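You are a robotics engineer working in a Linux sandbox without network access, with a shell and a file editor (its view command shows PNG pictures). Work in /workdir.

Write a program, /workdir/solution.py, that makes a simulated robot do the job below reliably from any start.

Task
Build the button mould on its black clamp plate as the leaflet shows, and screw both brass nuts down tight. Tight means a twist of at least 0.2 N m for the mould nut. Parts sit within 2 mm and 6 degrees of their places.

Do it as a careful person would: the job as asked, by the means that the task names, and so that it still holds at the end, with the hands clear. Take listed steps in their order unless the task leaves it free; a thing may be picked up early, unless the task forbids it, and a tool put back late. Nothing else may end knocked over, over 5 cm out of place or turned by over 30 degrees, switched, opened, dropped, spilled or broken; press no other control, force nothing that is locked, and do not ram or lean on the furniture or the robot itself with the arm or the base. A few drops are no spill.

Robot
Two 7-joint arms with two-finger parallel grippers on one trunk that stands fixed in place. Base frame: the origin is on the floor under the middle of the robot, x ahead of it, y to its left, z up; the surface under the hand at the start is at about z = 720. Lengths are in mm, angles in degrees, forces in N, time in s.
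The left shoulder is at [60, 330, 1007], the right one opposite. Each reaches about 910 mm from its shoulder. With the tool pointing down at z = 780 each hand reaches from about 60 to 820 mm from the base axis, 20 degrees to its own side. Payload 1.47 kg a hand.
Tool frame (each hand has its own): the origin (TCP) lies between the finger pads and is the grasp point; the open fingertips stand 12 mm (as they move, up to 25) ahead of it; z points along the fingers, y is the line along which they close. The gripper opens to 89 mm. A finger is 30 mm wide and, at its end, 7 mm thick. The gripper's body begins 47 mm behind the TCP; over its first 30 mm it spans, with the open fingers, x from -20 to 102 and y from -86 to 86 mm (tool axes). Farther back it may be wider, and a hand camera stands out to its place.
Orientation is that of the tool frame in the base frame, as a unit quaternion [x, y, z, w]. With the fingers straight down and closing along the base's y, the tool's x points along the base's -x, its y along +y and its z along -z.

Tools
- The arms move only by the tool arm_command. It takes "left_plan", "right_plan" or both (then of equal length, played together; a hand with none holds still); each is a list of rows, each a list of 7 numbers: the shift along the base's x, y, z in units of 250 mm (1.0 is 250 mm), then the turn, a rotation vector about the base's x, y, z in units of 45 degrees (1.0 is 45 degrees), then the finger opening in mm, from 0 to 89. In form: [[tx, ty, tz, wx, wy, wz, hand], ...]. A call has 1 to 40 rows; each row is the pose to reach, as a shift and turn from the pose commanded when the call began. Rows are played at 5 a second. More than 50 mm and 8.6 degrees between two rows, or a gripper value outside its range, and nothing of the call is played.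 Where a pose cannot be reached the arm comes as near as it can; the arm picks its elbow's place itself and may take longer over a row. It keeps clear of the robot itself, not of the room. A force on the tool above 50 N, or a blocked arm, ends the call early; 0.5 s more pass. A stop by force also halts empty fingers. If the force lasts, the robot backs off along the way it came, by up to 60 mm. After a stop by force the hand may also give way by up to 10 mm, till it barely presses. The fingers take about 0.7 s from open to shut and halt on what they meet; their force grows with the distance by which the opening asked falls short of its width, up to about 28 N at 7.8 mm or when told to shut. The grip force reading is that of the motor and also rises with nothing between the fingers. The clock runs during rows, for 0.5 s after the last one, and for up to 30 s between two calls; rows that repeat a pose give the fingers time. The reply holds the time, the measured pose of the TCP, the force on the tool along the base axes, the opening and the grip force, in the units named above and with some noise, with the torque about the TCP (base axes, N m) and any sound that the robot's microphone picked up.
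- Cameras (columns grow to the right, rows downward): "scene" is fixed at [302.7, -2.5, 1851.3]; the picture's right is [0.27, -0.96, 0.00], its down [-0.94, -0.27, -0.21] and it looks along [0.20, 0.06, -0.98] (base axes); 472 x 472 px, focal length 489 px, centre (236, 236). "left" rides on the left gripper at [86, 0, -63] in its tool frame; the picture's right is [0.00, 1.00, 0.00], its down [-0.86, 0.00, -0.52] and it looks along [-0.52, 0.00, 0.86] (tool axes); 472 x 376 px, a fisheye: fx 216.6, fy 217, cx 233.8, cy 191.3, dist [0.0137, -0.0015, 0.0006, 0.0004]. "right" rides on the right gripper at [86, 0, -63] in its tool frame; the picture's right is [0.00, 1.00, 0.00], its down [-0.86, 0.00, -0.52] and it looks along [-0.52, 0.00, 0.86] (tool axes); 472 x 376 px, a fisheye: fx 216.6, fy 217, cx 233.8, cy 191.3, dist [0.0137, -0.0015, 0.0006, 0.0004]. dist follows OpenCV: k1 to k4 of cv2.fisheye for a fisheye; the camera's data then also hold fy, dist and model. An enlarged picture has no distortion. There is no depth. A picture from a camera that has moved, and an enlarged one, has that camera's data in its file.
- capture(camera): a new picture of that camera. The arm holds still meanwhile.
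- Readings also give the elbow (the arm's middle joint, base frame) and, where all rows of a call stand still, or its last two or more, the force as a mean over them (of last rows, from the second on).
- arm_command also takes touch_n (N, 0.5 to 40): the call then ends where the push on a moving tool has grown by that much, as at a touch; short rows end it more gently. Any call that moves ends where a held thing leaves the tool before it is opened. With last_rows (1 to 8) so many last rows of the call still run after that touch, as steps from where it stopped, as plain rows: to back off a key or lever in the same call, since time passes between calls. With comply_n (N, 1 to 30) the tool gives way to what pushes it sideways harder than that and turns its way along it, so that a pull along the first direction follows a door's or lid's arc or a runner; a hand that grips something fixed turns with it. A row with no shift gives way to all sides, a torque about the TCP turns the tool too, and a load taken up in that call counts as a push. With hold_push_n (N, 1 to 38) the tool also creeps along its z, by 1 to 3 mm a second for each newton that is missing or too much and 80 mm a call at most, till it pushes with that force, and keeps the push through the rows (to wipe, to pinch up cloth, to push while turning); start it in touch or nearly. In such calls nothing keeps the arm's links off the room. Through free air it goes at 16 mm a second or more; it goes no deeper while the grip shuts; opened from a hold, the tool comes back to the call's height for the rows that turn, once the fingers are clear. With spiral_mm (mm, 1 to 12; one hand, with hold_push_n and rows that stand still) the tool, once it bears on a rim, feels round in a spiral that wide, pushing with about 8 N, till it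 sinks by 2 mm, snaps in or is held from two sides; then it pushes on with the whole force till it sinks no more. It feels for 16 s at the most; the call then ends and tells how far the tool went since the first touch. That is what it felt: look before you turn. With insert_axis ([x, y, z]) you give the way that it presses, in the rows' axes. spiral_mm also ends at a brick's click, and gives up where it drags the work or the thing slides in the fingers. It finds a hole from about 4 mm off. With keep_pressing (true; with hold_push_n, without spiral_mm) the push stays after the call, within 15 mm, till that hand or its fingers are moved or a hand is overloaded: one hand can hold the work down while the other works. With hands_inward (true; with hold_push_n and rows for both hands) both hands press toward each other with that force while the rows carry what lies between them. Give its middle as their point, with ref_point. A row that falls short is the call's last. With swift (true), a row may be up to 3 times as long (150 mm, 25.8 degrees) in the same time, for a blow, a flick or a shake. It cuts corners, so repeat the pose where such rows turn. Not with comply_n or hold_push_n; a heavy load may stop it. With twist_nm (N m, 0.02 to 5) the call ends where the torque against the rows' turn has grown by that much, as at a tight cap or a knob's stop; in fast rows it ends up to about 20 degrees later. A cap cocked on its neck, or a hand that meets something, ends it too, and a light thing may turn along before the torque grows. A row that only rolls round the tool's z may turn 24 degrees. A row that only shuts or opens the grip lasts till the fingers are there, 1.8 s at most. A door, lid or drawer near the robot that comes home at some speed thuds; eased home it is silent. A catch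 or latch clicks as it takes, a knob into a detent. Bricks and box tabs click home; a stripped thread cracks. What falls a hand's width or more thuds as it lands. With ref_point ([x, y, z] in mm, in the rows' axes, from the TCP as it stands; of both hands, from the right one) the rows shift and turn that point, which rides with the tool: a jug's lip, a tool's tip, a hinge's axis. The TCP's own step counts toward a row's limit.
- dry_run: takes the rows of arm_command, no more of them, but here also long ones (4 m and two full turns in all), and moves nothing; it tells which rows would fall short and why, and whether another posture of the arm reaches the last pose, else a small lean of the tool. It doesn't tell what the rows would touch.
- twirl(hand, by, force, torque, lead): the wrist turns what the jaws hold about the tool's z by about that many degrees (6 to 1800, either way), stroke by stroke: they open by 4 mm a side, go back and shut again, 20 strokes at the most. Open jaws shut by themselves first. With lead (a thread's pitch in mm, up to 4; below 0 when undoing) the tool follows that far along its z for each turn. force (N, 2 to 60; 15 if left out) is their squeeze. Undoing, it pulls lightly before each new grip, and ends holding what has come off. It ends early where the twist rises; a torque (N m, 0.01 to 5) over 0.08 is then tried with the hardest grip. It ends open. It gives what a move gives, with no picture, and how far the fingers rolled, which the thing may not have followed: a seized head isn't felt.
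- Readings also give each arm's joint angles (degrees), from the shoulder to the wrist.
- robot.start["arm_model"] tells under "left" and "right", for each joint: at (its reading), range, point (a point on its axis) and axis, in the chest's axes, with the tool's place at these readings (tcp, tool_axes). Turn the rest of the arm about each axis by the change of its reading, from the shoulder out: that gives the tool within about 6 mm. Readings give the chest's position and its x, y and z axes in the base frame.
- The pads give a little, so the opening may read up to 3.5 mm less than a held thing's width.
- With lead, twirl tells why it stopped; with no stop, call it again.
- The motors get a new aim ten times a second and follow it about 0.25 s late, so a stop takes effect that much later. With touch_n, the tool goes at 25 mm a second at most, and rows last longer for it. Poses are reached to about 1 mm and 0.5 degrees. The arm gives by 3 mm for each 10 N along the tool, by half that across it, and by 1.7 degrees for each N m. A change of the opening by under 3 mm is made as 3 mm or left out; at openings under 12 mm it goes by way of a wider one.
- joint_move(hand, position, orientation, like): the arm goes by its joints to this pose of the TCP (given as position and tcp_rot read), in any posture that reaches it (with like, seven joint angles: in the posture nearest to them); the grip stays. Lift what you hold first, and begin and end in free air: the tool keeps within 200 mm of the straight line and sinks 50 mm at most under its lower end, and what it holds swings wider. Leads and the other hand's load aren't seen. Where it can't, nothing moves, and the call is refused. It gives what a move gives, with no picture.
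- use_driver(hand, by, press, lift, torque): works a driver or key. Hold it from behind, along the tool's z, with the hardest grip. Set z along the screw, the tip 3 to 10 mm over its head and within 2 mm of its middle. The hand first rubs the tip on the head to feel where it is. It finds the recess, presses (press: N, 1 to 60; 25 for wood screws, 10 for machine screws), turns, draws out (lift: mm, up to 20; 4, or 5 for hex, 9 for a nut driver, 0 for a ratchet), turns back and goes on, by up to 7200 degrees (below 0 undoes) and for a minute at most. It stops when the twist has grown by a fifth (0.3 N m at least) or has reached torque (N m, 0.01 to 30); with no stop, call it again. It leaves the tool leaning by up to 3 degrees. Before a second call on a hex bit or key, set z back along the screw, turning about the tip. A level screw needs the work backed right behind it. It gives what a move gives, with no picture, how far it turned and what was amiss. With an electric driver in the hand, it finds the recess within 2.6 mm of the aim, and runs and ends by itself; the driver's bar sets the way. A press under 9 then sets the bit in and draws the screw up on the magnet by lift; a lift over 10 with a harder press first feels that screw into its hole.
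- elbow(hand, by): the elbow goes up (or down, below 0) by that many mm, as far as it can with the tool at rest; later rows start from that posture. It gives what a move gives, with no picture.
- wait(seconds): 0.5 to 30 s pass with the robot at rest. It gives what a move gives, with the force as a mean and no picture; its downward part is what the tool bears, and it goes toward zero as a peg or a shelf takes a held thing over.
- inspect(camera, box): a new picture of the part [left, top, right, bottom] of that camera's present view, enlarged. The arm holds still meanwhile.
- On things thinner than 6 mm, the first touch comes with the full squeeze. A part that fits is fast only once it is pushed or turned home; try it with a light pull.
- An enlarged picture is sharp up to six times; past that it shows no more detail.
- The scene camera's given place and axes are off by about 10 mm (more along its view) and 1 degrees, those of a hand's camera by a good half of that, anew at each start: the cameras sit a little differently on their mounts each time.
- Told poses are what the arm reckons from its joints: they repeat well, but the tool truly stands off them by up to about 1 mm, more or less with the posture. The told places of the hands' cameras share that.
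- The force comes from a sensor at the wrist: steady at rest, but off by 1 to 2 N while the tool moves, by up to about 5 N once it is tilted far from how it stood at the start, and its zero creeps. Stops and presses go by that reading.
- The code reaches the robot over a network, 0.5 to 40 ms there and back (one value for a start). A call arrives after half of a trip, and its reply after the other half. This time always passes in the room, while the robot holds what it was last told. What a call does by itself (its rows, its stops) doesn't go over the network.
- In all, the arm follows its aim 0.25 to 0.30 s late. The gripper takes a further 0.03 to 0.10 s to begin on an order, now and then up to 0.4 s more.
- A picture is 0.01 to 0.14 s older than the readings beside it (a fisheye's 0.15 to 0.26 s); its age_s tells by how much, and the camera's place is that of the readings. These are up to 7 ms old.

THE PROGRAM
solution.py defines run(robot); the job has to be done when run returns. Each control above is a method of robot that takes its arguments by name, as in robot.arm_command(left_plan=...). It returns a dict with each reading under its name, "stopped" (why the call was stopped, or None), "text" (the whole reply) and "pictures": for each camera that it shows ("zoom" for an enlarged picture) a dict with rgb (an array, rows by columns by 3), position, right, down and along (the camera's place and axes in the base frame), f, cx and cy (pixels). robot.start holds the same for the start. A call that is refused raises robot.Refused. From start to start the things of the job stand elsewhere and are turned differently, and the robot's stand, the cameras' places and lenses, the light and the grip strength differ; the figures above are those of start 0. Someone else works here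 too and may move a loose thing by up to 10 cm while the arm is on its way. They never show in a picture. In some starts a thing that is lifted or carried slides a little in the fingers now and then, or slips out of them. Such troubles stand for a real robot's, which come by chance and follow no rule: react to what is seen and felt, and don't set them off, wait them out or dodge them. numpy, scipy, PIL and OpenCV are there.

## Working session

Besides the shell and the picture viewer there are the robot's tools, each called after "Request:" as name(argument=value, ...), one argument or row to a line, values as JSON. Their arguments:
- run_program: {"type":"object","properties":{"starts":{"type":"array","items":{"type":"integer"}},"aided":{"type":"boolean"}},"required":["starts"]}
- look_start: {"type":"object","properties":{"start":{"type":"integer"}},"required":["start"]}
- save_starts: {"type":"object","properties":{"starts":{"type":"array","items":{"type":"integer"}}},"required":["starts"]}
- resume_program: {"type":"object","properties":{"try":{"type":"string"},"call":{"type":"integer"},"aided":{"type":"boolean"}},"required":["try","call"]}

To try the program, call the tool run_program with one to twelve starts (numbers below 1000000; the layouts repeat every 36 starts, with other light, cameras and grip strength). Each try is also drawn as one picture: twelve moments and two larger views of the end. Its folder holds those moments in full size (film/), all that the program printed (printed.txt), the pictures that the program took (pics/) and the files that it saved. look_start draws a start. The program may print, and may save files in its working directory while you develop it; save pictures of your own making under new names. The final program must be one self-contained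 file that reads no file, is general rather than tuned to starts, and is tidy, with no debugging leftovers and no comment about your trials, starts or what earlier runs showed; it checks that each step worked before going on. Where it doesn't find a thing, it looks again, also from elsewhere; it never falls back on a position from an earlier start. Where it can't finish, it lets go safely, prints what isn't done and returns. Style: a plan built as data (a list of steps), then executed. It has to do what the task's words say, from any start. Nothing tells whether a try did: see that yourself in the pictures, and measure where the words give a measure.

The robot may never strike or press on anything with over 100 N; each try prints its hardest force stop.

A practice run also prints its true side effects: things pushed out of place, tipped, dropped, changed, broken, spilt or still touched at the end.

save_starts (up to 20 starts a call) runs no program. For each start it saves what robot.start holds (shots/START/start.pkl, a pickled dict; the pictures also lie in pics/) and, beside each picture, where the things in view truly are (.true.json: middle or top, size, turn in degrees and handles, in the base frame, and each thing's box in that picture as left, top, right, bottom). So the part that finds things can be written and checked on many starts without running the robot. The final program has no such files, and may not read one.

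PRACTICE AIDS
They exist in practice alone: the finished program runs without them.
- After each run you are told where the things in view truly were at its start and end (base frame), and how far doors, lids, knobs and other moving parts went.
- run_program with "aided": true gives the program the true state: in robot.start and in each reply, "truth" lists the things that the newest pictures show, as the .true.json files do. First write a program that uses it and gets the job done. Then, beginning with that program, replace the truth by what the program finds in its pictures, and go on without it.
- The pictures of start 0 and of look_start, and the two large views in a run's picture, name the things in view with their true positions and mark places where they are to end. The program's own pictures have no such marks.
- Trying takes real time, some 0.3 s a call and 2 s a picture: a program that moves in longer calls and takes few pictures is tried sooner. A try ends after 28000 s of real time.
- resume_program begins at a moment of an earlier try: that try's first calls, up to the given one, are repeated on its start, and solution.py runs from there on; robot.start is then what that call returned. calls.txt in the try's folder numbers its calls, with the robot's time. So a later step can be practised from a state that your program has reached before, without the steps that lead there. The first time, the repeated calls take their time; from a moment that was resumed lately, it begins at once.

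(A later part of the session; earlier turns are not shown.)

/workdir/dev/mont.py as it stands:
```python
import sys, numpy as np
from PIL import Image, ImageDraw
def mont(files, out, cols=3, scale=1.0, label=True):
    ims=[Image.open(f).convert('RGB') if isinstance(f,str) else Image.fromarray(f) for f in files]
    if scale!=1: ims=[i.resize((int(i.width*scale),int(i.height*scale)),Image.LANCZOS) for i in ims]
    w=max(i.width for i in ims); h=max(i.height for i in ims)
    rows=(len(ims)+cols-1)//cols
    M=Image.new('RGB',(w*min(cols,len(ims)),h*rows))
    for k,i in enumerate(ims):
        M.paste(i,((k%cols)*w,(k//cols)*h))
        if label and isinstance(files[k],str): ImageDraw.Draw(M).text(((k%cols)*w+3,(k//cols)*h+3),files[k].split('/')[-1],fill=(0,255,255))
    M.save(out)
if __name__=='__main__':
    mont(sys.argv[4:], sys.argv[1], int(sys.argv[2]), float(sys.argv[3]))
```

View /tmp/m.png

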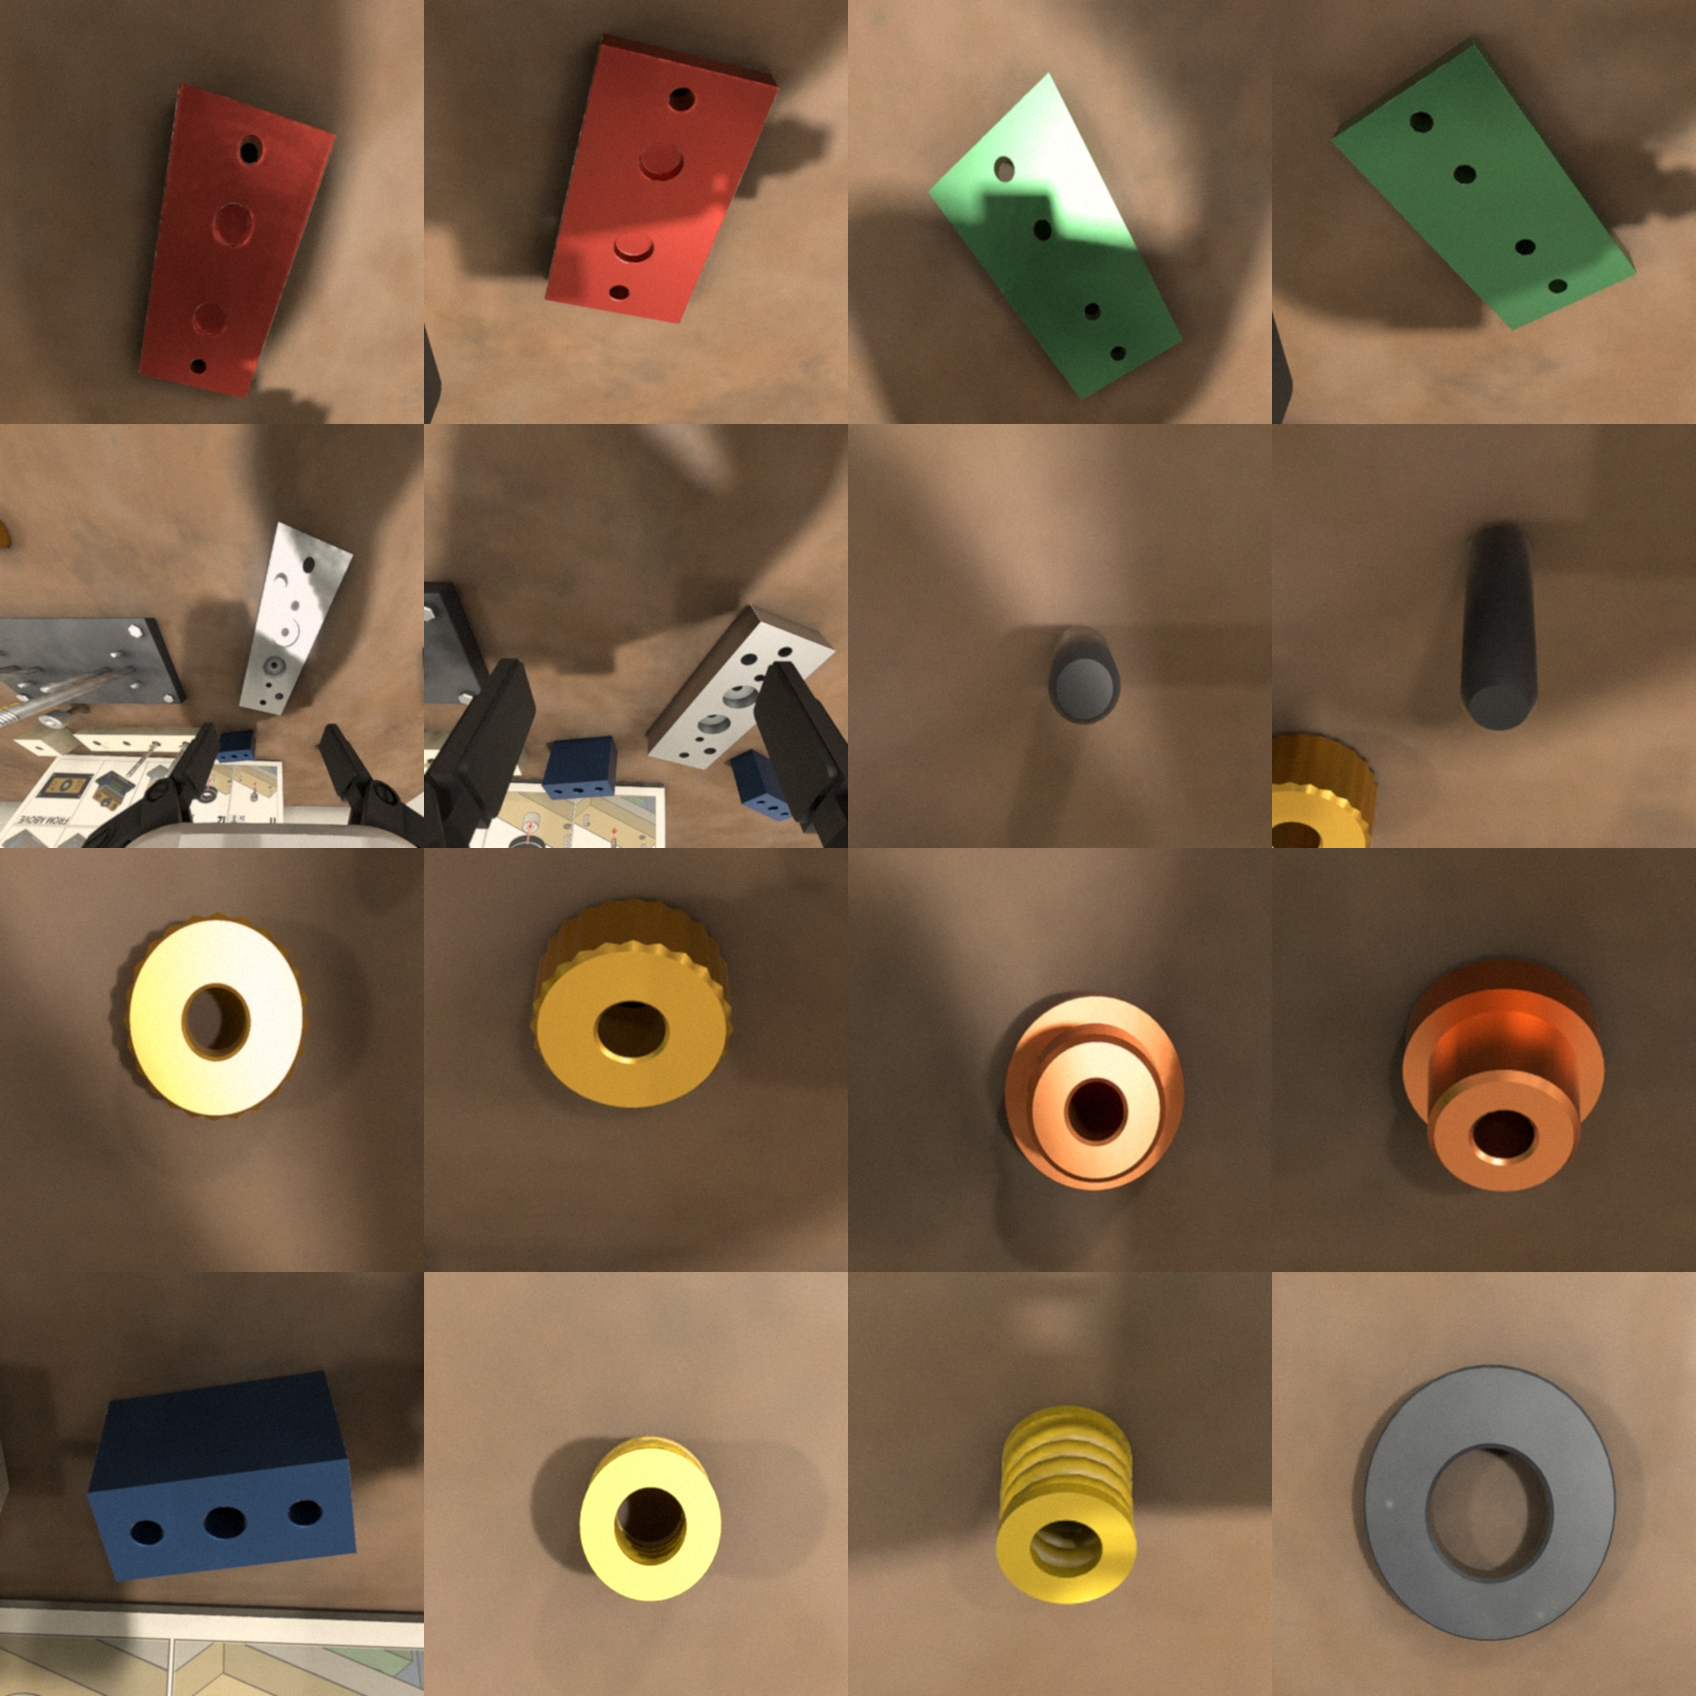

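View /tmp/m2.png

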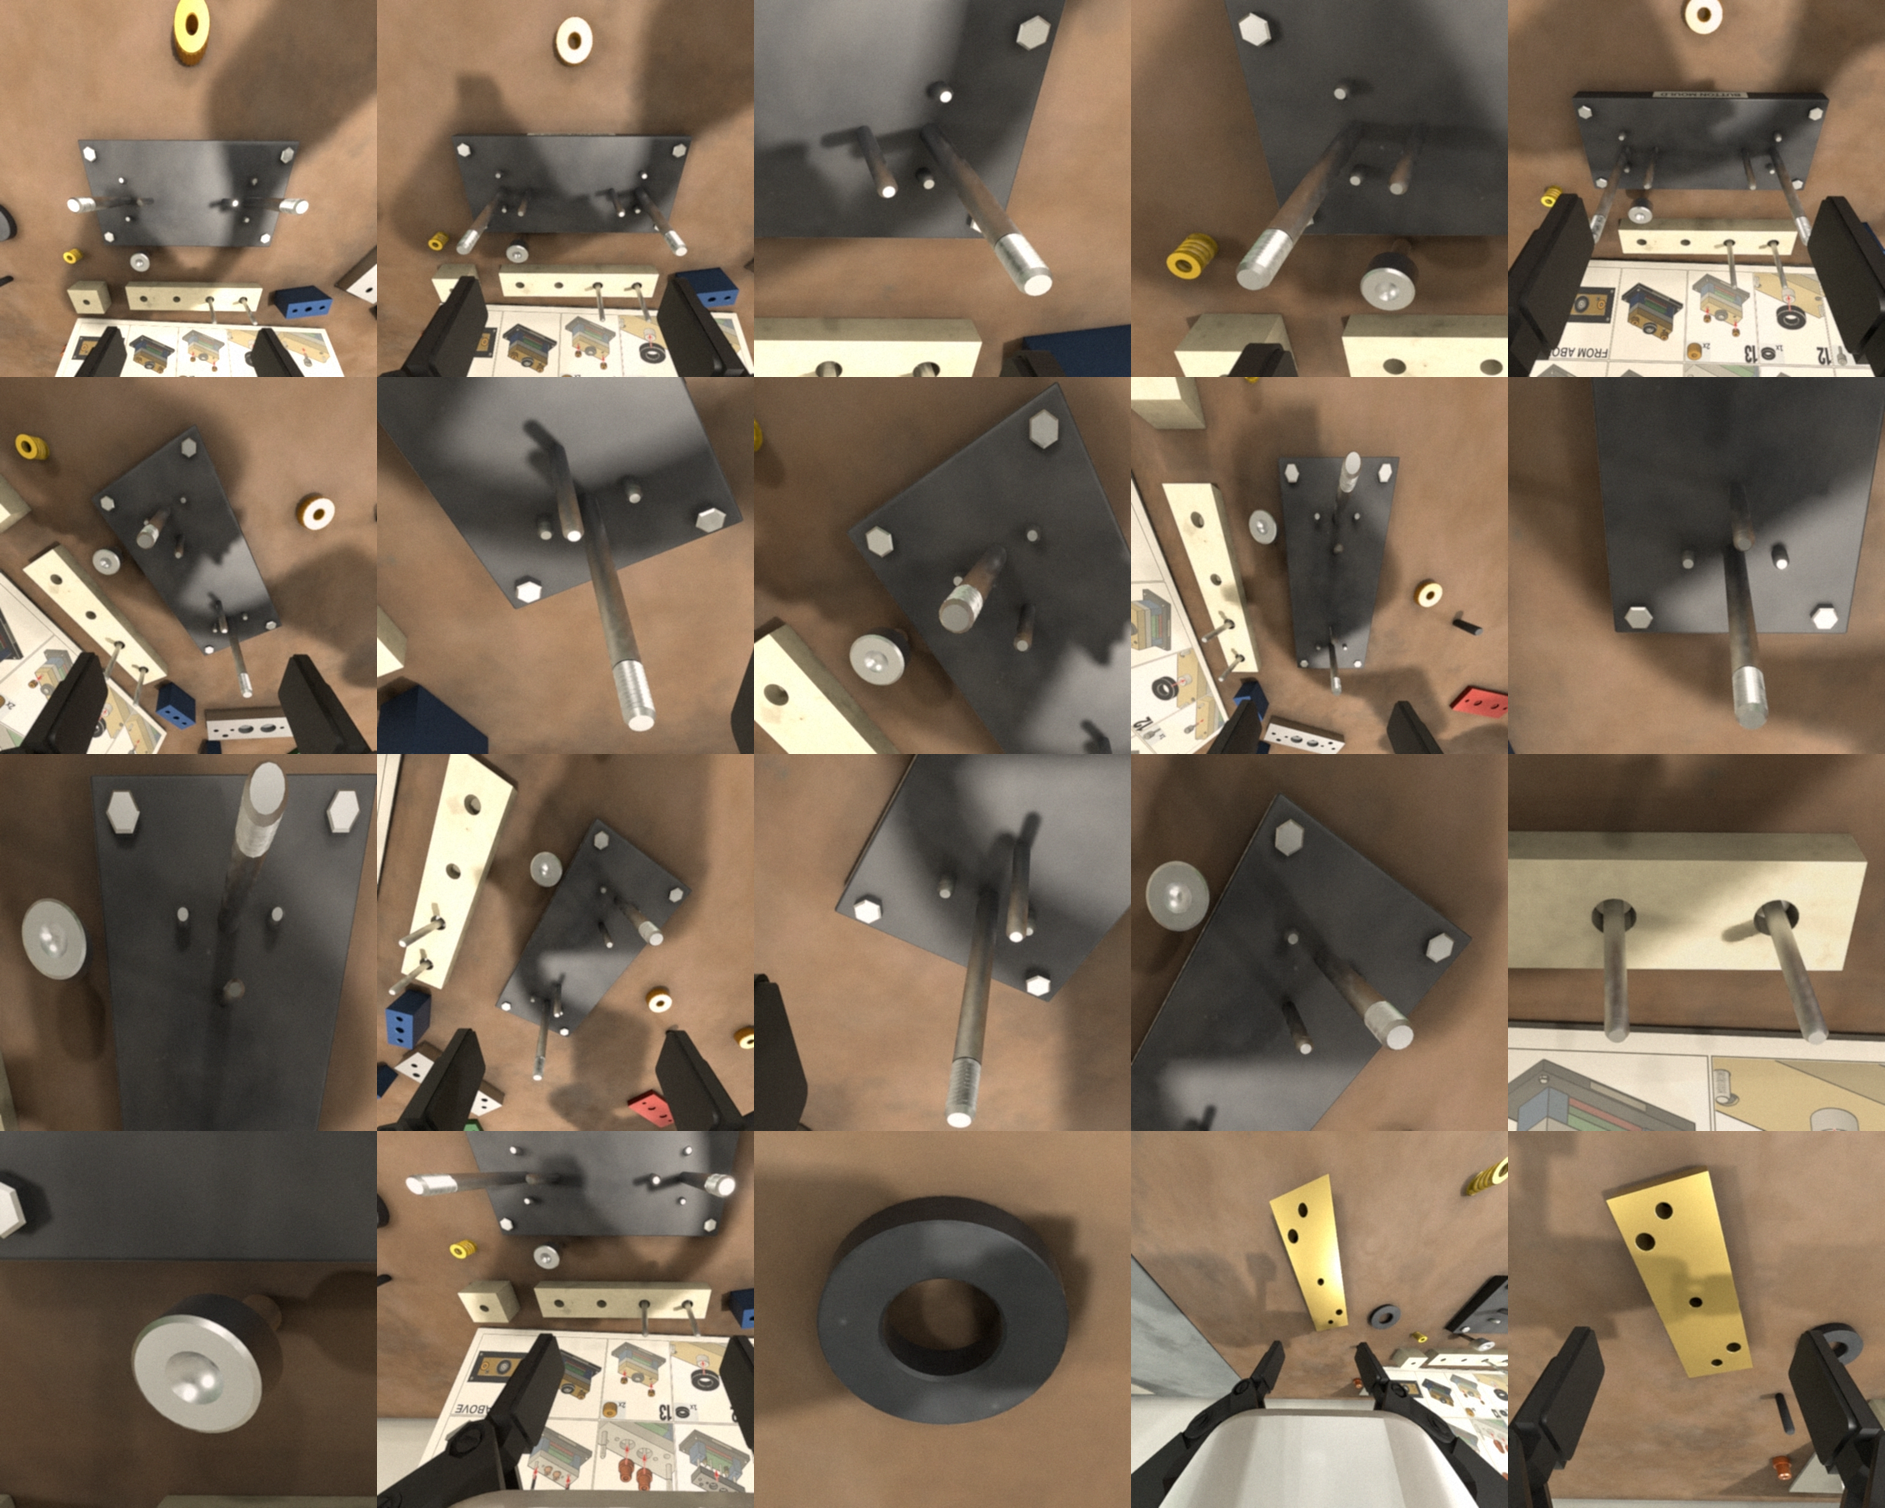

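```bash
cd /workdir; d=runs/006_start0; python3 - <<EOF
import pickle,sys, numpy as np
P=pickle.load(open('$d/pics.pkl','rb'))
for p in P[::2]:
    h=p['hand']; r=p['read']; print(p['tag'],r[h+'_position'],r[h+'_joint angles'],r[h+'_elbow'],r.get(h+" joints allow a turn about the tool's z of"))
st=pickle.load(open('shots/0/start.pkl','rb'))
print(st['arm_model'])
EOF
```

```text
ejector_top [412.9, 225.9, 800.1] [61.1, -1.2, -44.9, 149.9, -1.4, 30.6, -162.6] [107.9, 321.0, 1301.1] [10.0, -330.0]
retainer_top [685.0, 474.6, 800.6] [136.3, -54.2, -134.5, 79.3, -40.4, 63.2, -172.1] [273.1, 481.9, 1149.1] [10.0, -360.0]
core_top [647.9, 262.7, 799.5] [145.4, -49.4, -127.2, 94.6, -44.5, 59.4, -147.6] [284.1, 433.0, 1173.9] [30.0, -340.0]
pillar_top [520.5, 85.9, 799.4] [156.0, -39.7, -122.3, 113.4, -43.5, 51.9, -123.4] [269.0, 375.0, 1214.0] [60.0, -310.0]
nut_top [581.7, 55.5, 799.3] [165.9, -49.2, -126.6, 95.7, -45.2, 58.9, -125.1] [305.0, 348.1, 1175.0] [60.0, -300.0]
insert_top [440.5, -13.9, 799.9] [167.0, -41.1, -118.7, 114.9, -46.6, 53.3, -106.7] [276.0, 332.9, 1211.0] [80.0, -280.0]
riser [719.4, 212.0, 809.4] [160.3, -63.2, -125.7, 66.9, -49.6, 72.5, -148.1] [333.9, 382.9, 1112.1] [30.0, -330.0]
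mould [620.4, 50.9, 859.5] [160.8, -72.8, -94.5, 79.4, -72.4, 88.9, -120.9] [343.1, 373.1, 1090.1] [50.0, -310.0]
mouldR [620.4, 50.9, 859.5] [160.8, -72.8, -94.5, 79.4, -72.4, 88.9, -120.9] [343.1, 373.1, 1090.1] [50.0, -310.0]
mould [619.8, 50.3, 859.8] [161.0, -69.2, -98.7, 79.8, -67.8, 85.4, -61.2] [339.0, 371.0, 1103.9] [110.0, -250.0]
mouldR [619.8, 50.3, 859.8] [161.0, -69.2, -98.7, 79.8, -67.8, 85.4, -61.2] [339.0, 371.0, 1103.9] [110.0, -250.0]
mouldL [619.9, 109.9, 860.1] [151.4, -66.9, -98.2, 87.2, -66.5, 83.7, -34.7] [324.1, 415.2, 1115.0] [140.0, -230.0]
mould [619.6, 49.9, 859.4] [161.5, -65.7, -102.8, 80.5, -63.9, 82.2, -2.3] [333.9, 368.1, 1117.0] [170.0, -190.0]
mouldR [619.6, 49.9, 859.4] [161.5, -65.7, -102.8, 80.5, -63.9, 82.2, -2.3] [333.9, 368.1, 1117.0] [170.0, -190.0]
sprue [690.8, 80.5, 850.9] [168.6, -75.1, -99.0, 59.5, -72.7, 89.9, -133.2] [350.2, 336.0, 1074.0] [40.0, -310.0]
spring_top [555.4, -148.6, 800.0] [47.6, 27.3, -29.3, 114.1, 19.0, 43.2, -173.0] [196.9, -217.9, 1246.0] [360.0, -10.0]
ring_top [701.9, -182.2, 799.8] [26.1, 49.6, -19.6, 74.3, 17.3, 59.1, -175.9] [297.0, -233.0, 1159.0] [360.0, -20.0]
cavity_top [641.2, -296.5, 798.6] [-0.4, 33.2, 4.2, 100.1, -3.0, 46.9, -174.8] [264.0, -328.0, 1222.9] [360.0, -30.0]
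{'left': {'at': [62.72, -27.11, -23.97, 118.24, -10.68, 86.97, -138.23], 'range': [[-175.0, 175.0], [-116.0, 118.0], [-175.0, 175.0], [-3.0, 181.0], [-175.0, 175.0], [-95.0, 178.0], [-175.0, 175.0]], 'point': [[60.0, 330.0, 0.0], [60.0, 330.0, 0.0], [-1.2, 448.6, 260.8], [37.3, 420.5, 282.7], [305.3, 200.9, 340.1], [305.3, 200.9, 340.1], [361.9, 150.4, 242.9]], 'axis': [[0.0, 0.0, -1.0], [0.8888, 0.4584, 0.0], [0.2088, -0.4049, -0.8902], [0.6463, 0.7403, -0.1851], [-0.7454, 0.6644, 0.0545], [0.6654, 0.7465, -0.0001], [0.0013, -0.001, 1.0]], 'slides': [False, False, False, False, False, False, False], 'tcp': [361.7, 150.5, 93.1], 'tool_axes': [[-1.0, -0.0009, 0.0013], [-0.0009, 1.0, 0.001], [-0.0013, 0.001, -1.0]]}, 'right': {'at': [47.21, -14.06, -8.59, 108.09, -2.12, 85.83, -140.95], 'range': [[-175.0, 175.0], [-116.0, 118.0], [-175.0, 175.0], [-3.0, 181.0], [-175.0, 175.0], [-95.0, 178.0], [-175.0, 175.0]], 'point': [[60.0, -330.0, 0.0], [60.0, -330.0, 0.0], [11.6, -382.2, 284.2], [51.6, -350.6, 296.8], [323.1, -134.2, 349.1], [323.1, -134.2, 349.1], [382.2, -86.4, 252.1]], 'axis': [[0.0, 0.0, 1.0], [-0.7338, 0.6793, 0.0], [-0.1651, -0.1783, 0.97], [-0.6272, 0.778, 0.0363], [0.7748, 0.628, -0.0729], [-0.6297, 0.7769, -0.0005], [0.0002, -0.0005, -1.0]], 'slides': [False, False, False, False, False, False, False], 'tcp': [382.2, -86.5, 102.3], 'tool_axes': [[-1.0, 0.0005, -0.0002], [0.0005, 1.0, -0.0005], [0.0002, -0.0005, -1.0]]}}
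```

View /workdir/runs/006_start0/film.png

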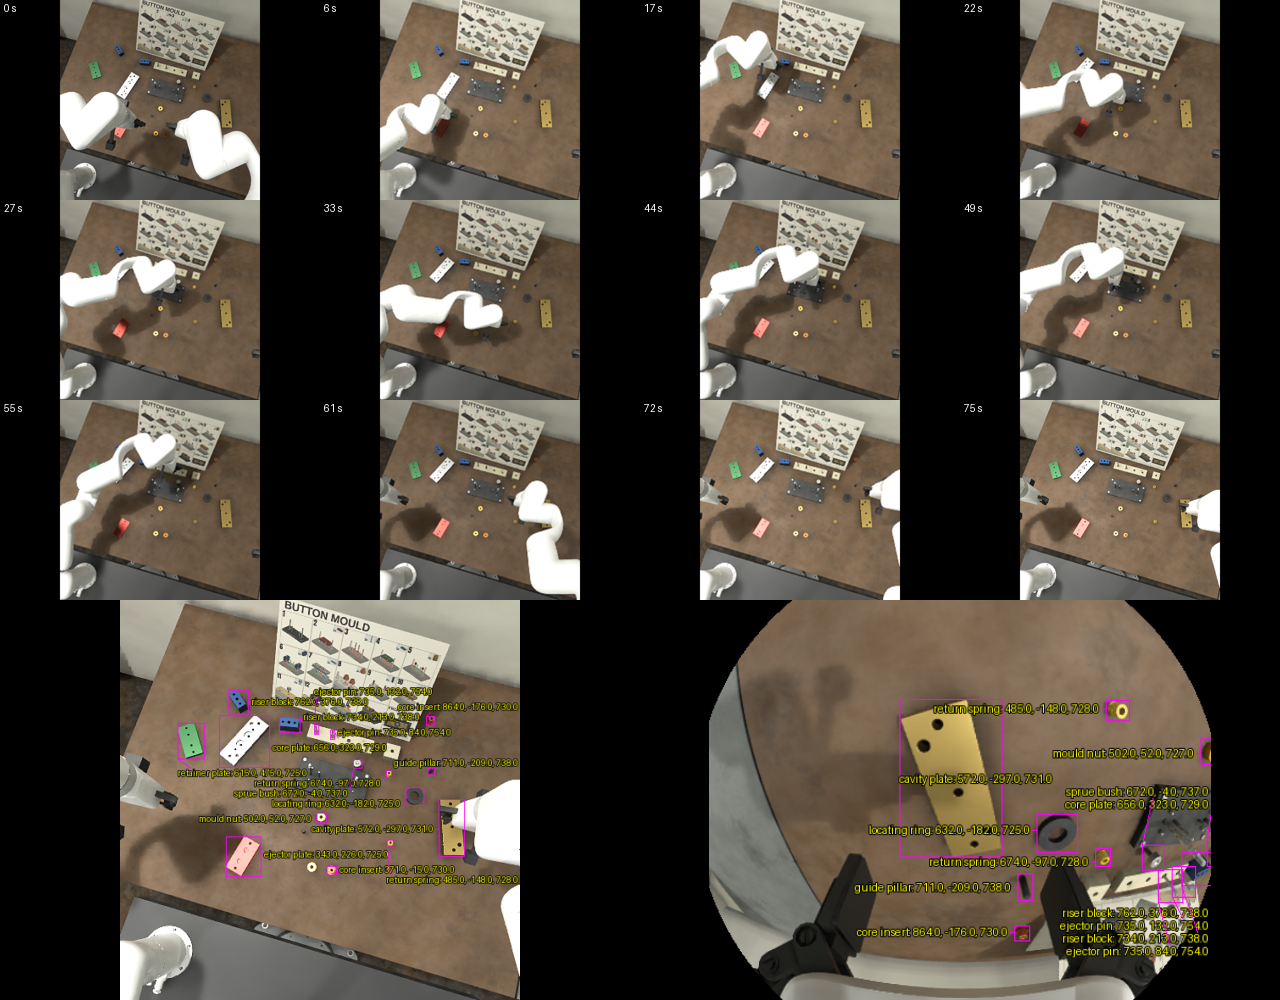

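```bash
cd /workdir; cat > dev/meas0.py <<'EOF'
import pickle, numpy as np, cv2, sys
from scipy.spatial.transform import Rotation as Rot
from scipy.optimize import least_squares
sys.path.insert(0,'dev')
from mont import mont
np.set_printoptions(suppress=True, precision=3, linewidth=200)
P=pickle.load(open('runs/006_start0/pics.pkl','rb'))
def cam(p,d=np.zeros(6)):
    R=np.array([p['right'],p['down'],p['along']]).T
    u,_,vt=np.linalg.svd(R); R=u@vt
    return R@Rot.from_rotvec(np.radians(d[:3])).as_matrix(), p['position']+R@d[3:]
def proj(p,X,d=np.zeros(6)):
    R,C=cam(p,d); q=(X-C)@R
    return np.c_[p['cx']-.5+p['f']*q[:,0]/q[:,2],p['cy']-.5+p['f']*q[:,1]/q[:,2]]
def rect(p,c,yaw,z,w,h,s,d=np.zeros(6),grid=10):
    u,v=np.meshgrid((np.arange(int(w*s))+.5)/s-w/2,h/2-(np.arange(int(h*s))+.5)/s)
    a=np.radians(yaw)
    X=np.c_[c[0]+np.cos(a)*u.ravel()-np.sin(a)*v.ravel(),c[1]+np.sin(a)*u.ravel()+np.cos(a)*v.ravel(),np.full(u.size,z)]
    uv=proj(p,X,d).astype(np.float32)
    im=cv2.remap(p['rgb'],uv[:,0].reshape(u.shape),uv[:,1].reshape(u.shape),cv2.INTER_CUBIC)
    if grid:
        for x in np.arange(-(w/2//grid)*grid,w/2,grid):
            for y in np.arange(-(h/2//grid)*grid,h/2,grid):
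                cv2.circle(im,(int((x+w/2)*s),int((h/2-y)*s)),2 if x==0 or y==0 else 1,(0,255,255),-1)
    return im
if __name__=='__main__':
    ims=[rect(P[0],(343,226),-14,730,200,70,4),rect(P[2],(615,475),-145,730,200,70,4),rect(P[4],(578,262),164,738,200,70,4),rect(P[35],(572,-297),-164,742,200,70,4),rect(P[12],(734,213),-80,756,200,70,4),rect(P[29],(735,60),90,735,200,70,4)]
    mont(ims,'/tmp/m.png',2)
    mont([rect(P[i],(620,50),90,732,240,120,3.5) for i in (13,14,18,24)],'/tmp/m2.png',2)
EOF
python3 dev/meas0.py
```

```text
(no output)
```

View /tmp/m.png

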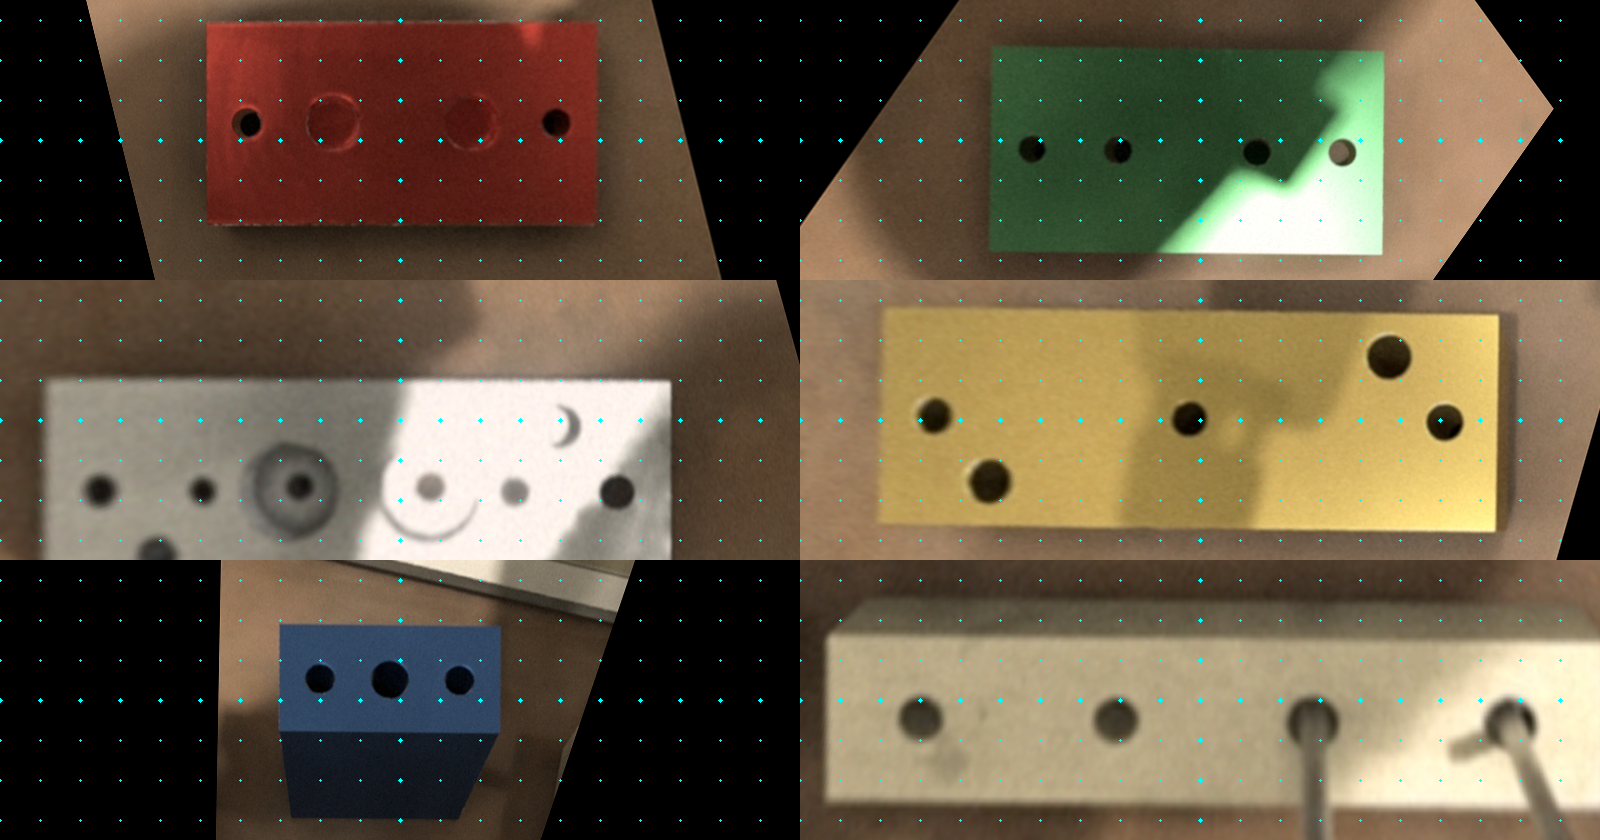

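View /tmp/m2.png

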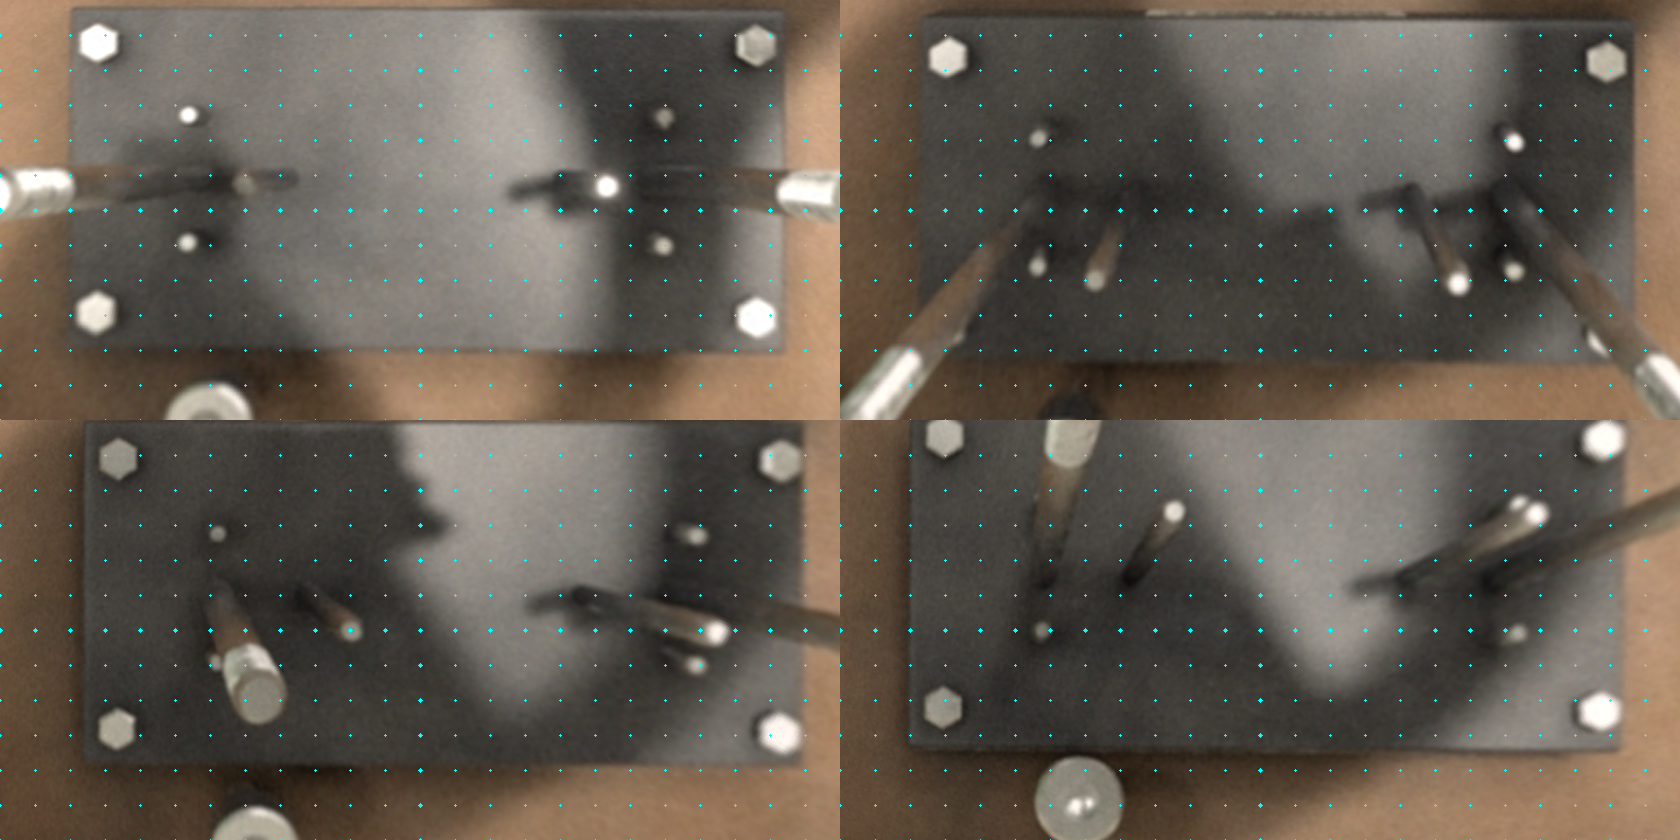

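```bash
cd /workdir; cat > dev/vis0.py <<'EOF'
import numpy as np, cv2
from scipy.spatial.transform import Rotation as Rot
def pose(p=(0,0,0),R=None,yaw=0.):
    T=np.eye(4); T[:3,3]=p
    T[:3,:3]=Rot.from_euler('z',yaw,degrees=True).as_matrix() if R is None else R
    return T
def twist(d): return pose(d[:3],Rot.from_rotvec(d[3:],degrees=True).as_matrix())
def apply(T,X): return X@T[:3,:3].T+T[:3,3]
inv=np.linalg.inv
class View:
    def __init__(s,pic):
        R=np.array([pic['right'],pic['down'],pic['along']]).T
        u,_,vt=np.linalg.svd(R); s.told=pose(pic['position'],u@vt)
        s.f=pic['f']; s.c=np.array([pic['cx'],pic['cy']])-.5; s.rgb=pic['rgb']; s.hand=pic.get('hand')
        s.img=cv2.GaussianBlur(pic['rgb'].astype(np.float32),(0,0),.8); s.T=s.told
    def project(s,X,T=None):
        T=s.T if T is None else T
        q=(X-T[:3,3])@T[:3,:3]
        return s.c+s.f*q[...,:2]/np.maximum(q[...,2:],1)
# primitives: ('line',a,b) ('circle',c,r) ('side',c,r,z1); solids ('box',c,half) ('cyl',c,r,z0,z1)
def samples(prims,eye,step=1.5):
    X=[];D=[];I=[]
    for k,p in enumerate(prims):
        if p[0]=='line':
            a,b=np.array(p[1],float),np.array(p[2],float); L=np.linalg.norm(b-a); n=max(2,int(L/step))
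            t=np.linspace(1/L,1-1/L,n)[:,None]; x=a+t*(b-a); d=np.tile((b-a)/L,(n,1))
        elif p[0]=='circle':
            n=max(20,int(2*np.pi*p[2]/step)); t=np.arange(n)*2*np.pi/n
            x=np.array(p[1])+p[2]*np.c_[np.cos(t),np.sin(t),0*t]; d=np.c_[-np.sin(t),np.cos(t),0*t]
        else:
            c=np.array(p[1],float); e=eye[:2]-c[:2]; L=np.linalg.norm(e)
            if L<p[2]*1.5: continue
            a=np.arctan2(e[1],e[0])+np.array([1,-1])*np.arccos(p[2]/L); z=np.arange(c[2]+.5,p[3],step)
            x=np.vstack([np.c_[np.tile(c[:2]+p[2]*np.array([np.cos(b),np.sin(b)]),(len(z),1)),z] for b in a]); d=np.tile([0,0,1.],(len(x),1))
        X.append(x);D.append(d);I.append(np.full(len(x),k))
    return np.vstack(X),np.vstack(D),np.concatenate(I)
def hidden(solids,eye,X,eps=.25):
    d=eye-X; d=np.where(np.abs(d)<1e-9,1e-9,d); out=np.zeros(len(X),bool)
    for s in solids:
        if s[0]=='box':
            lo=(np.array(s[1])+eps-X)/d; hi=(np.array(s[2])-eps-X)/d
            t0=np.minimum(lo,hi).max(1); t1=np.maximum(lo,hi).min(1)
        else:
            c=np.array(s[1]); o=X[:,:2]-c[:2]; a=(d[:,:2]**2).sum(1); b=(o*d[:,:2]).sum(1); q=b*b-a*((o*o).sum(1)-(s[2]-eps)**2)
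            r=np.sqrt(np.maximum(q,0)); za=(c[2]+eps-X[:,2])/d[:,2]; zb=(s[3]-eps-X[:,2])/d[:,2]
            t0=np.maximum((-b-r)/a,np.minimum(za,zb)); t1=np.minimum((-b+r)/a,np.maximum(za,zb))
        out|=np.maximum(t0,0)<np.minimum(t1,1)
    return out
def box(sx,sy,z0,z1,x=0,y=0,low=False):
    c=[(x+a*sx/2,y+b*sy/2) for a,b in((1,1),(-1,1),(-1,-1),(1,-1))]
    pr=[('line',(*c[i],z1),(*c[i-1],z1)) for i in range(4)]
    if low: pr+=[('line',(*c[i],z0),(*c[i-1],z0)) for i in range(4)]+[('line',(*c[i],z0),(*c[i],z1)) for i in range(4)]
    return pr,[('box',(*c[2],z0),(*c[0],z1))]
W=np.array([[.577,.577,.577],[1.06,-1.06,0],[.5,.5,-1.]],np.float32)
def search(v,uv,n,r):
    s=np.arange(-r-2,r+3.); t=np.c_[-n[:,1],n[:,0]]
    pr=0
    for k in(-2,0,2):
        g=(uv[:,None]+k*t[:,None]+s[None,:,None]*n[:,None]).astype(np.float32)
        pr=pr+cv2.remap(v.img,g[...,0],g[...,1],cv2.INTER_LINEAR,borderMode=cv2.BORDER_REPLICATE)/3
    G=np.linalg.norm((pr[:,2:]-pr[:,:-2])@W.T,axis=2)/(pr.mean((1,2))[:,None]+30)
    m=G[:,1:-1]; pk=(m>=G[:,:-2])&(m>G[:,2:])
    sc=np.where(pk,m*np.exp(-.5*(s[2:-2]/(r*.7))**2),0); j=sc.argmax(1); i=np.arange(len(j))
    a,b,c=G[i,j],G[i,j+1],G[i,j+2]
    off=s[j+2]+np.clip(.5*(a-c)/np.minimum(a-2*b+c,-1e-9),-.5,.5)
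    return off,np.where(pk[i,j],b,0)
def match(v,shape,T,r,step=1.5,occ=()):
    eye=apply(inv(T),v.T[:3,3]); X,D,I=samples(shape[0],eye,step)
    ok=~hidden(shape[1],eye,X); Xw=apply(T,X)
    for sh,To in occ: ok&=~hidden(sh[1],apply(inv(To),v.T[:3,3]),apply(inv(To),Xw),-1)
    uv=v.project(Xw); t=v.project(apply(T,X+.1*D))-uv; t/=np.linalg.norm(t,axis=1)[:,None]+1e-12
    ok&=(uv>3).all(1)&(uv<468).all(1)&(((Xw-v.T[:3,3])@v.T[:3,2])>20)
    X,I,uv,t=X[ok],I[ok],uv[ok],t[ok]; n=np.c_[t[:,1],-t[:,0]]
    if not len(X): return X,I,uv,n,np.zeros(0)
    off,g=search(v,uv,n,r)
    return X,I,uv+off[:,None]*n,n,g
def draw(v,items,scale=2,step=1.):
    im=cv2.resize(v.rgb,None,fx=scale,fy=scale,interpolation=cv2.INTER_CUBIC)
    for shape,T in items:
        eye=apply(inv(T),v.T[:3,3]); X,D,I=samples(shape[0],eye,step); X=X[~hidden(shape[1],eye,X)]
        for u in (v.project(apply(T,X))+.5)*scale-.5:
            if np.abs(u).max()<5000: cv2.circle(im,(int(round(u[0]*8)),int(round(u[1]*8))),4,(0,255,255),-1,cv2.LINE_AA,3)
    return im
EOF
cat > dev/meas1.py <<'EOF'
import sys,pickle; sys.path.insert(0,'dev')
from vis0 import *
from mont import mont
from scipy.optimize import least_squares
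np.set_printoptions(suppress=True, precision=2, linewidth=200)
P=pickle.load(open('runs/006_start0/pics.pkl','rb')); V=[View(p) for p in P]
def plate(sx,sy,h,holes):
    pr,so=box(sx,sy,0,h)
    for x,y,d in holes:
        for s in ((1,-1) if x or y else (1,)): pr.append(('circle',(s*x,s*y,h),d/2))
    return pr,so
EJ=plate(96,50,10,[(38,0,7),(17,0,13.5)]); RE=plate(96,50,10,[(38,0,7),(17,0,7)])
CO=plate(152,54,18,[(63,0,9),(38,0,7),(17,0,25),(49,16,11)]); CA=plate(152,54,22,[(63,0,9),(49,16,11),(0,0,9)])
RI=plate(26,54,36,[(0,0,9),(0,17,7)])
def hexa(x,y,z,r=5.8):
    c=[(x+r*np.sin(a),y+r*np.cos(a),z) for a in np.arange(6)*np.pi/3]
    return [('line',c[i],c[i-1]) for i in range(6)]
pr,so=box(200,96,0,12)
for a in(1,-1):
    for b in(1,-1): pr+=hexa(a*91,b*37.5,15)
    pr+=[('circle',(a*63,0,101),3),('side',(a*63,0,12),4,100),('circle',(a*38,0,56),2),('circle',(a*63,17,21),2),('circle',(a*63,-17,21),2)]
    so+=[('cyl',(a*63,0,12),4,100),('cyl',(a*38,0,12),3,55)]
CL=(pr,so)
items=[(EJ,[343,226,720,-14],[0,1]),(RE,[615,475,720,-145],[2,3]),(RI,[734,213,720,-170],[12])]
d=np.array([0,0,0,0,0,0.])
if __name__=='__main__':
  for r in(30,20,12,8,5,3,3):
    for v in V: v.T=v.told@twist(d)
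    M=[(k,V[i],match(V[i],sh,pose(q[:3],yaw=q[3]),r)) for k,(sh,q,vs) in enumerate(items) for i in vs]
    def res(x):
        out=[x[:3]/50,x[3:6]/5]
        for k,v,(X,I,uv,n,g) in M:
            q=x[6+3*k:9+3*k]
            out.append(((v.project(apply(pose([q[0],q[1],720],yaw=q[2]),X),v.told@twist(x[:6]))-uv)*n).sum(1)*np.minimum(g/.15,1))
        return np.concatenate(out)
    s=least_squares(res,np.r_[d,np.ravel([[q[0],q[1],q[3]] for _,q,_ in items])],loss='cauchy',f_scale=r/5)
    d=s.x[:6]
    for k,it in enumerate(items): it[1][0],it[1][1],it[1][3]=s.x[6+3*k:9+3*k]
    print(r,s.x,np.median(np.abs(s.fun)))
  for v in V: v.T=v.told@twist(d)
  mont([draw(V[i],[(sh,pose(q[:3],yaw=q[3]))],1.3) for sh,q,vs in items for i in vs]+[draw(V[i],[(CL,pose([612,50,720],yaw=90))],1.3) for i in (14,15,18,19)],'/tmp/m.png',3)
EOF
python3 dev/meas1.py
```

```text
30 [  72.7   -60.06  -34.57    0.7     0.47   -0.19  272.72  303.56  -13.74  545.19  552.69 -145.18  665.51  290.4  -170.51] 1.346181028292767
20 [ 115.8   -76.04  -44.14    0.81    0.57   -0.17  253.76  346.95  -13.7   526.54  596.09 -145.11  646.6   333.79 -170.56] 0.7708353224343867
12 [ 123.15  -71.78  -41.09    0.7     0.75   -0.09  258.98  354.79  -13.7   531.93  603.92 -145.15  651.87  341.56 -170.68] 0.7248710640898228
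8 [ 127.8   -60.32  -33.78    0.53    0.95    0.04  272.82  360.    -13.7   545.88  609.11 -145.21  665.82  346.67 -170.87] 0.6415450339164603
5 [ 128.26  -53.75  -29.49    0.36    1.04    0.09  280.93  360.74  -13.71  554.09  609.81 -145.21  674.04  347.34 -170.92] 0.5408699895497003
3 [ 124.89  -41.55  -22.      0.24    1.24    0.23  295.51  357.93  -13.75  568.67  607.01 -145.26  688.72  344.43 -171.1 ] 0.439094764391626
3 [ 179.24  -76.14  -43.21    0.15    0.42   -0.31  255.23  410.11  -13.64  528.34  659.1  -145.14  648.68  396.91 -170.26] 0.35857865238700043
```

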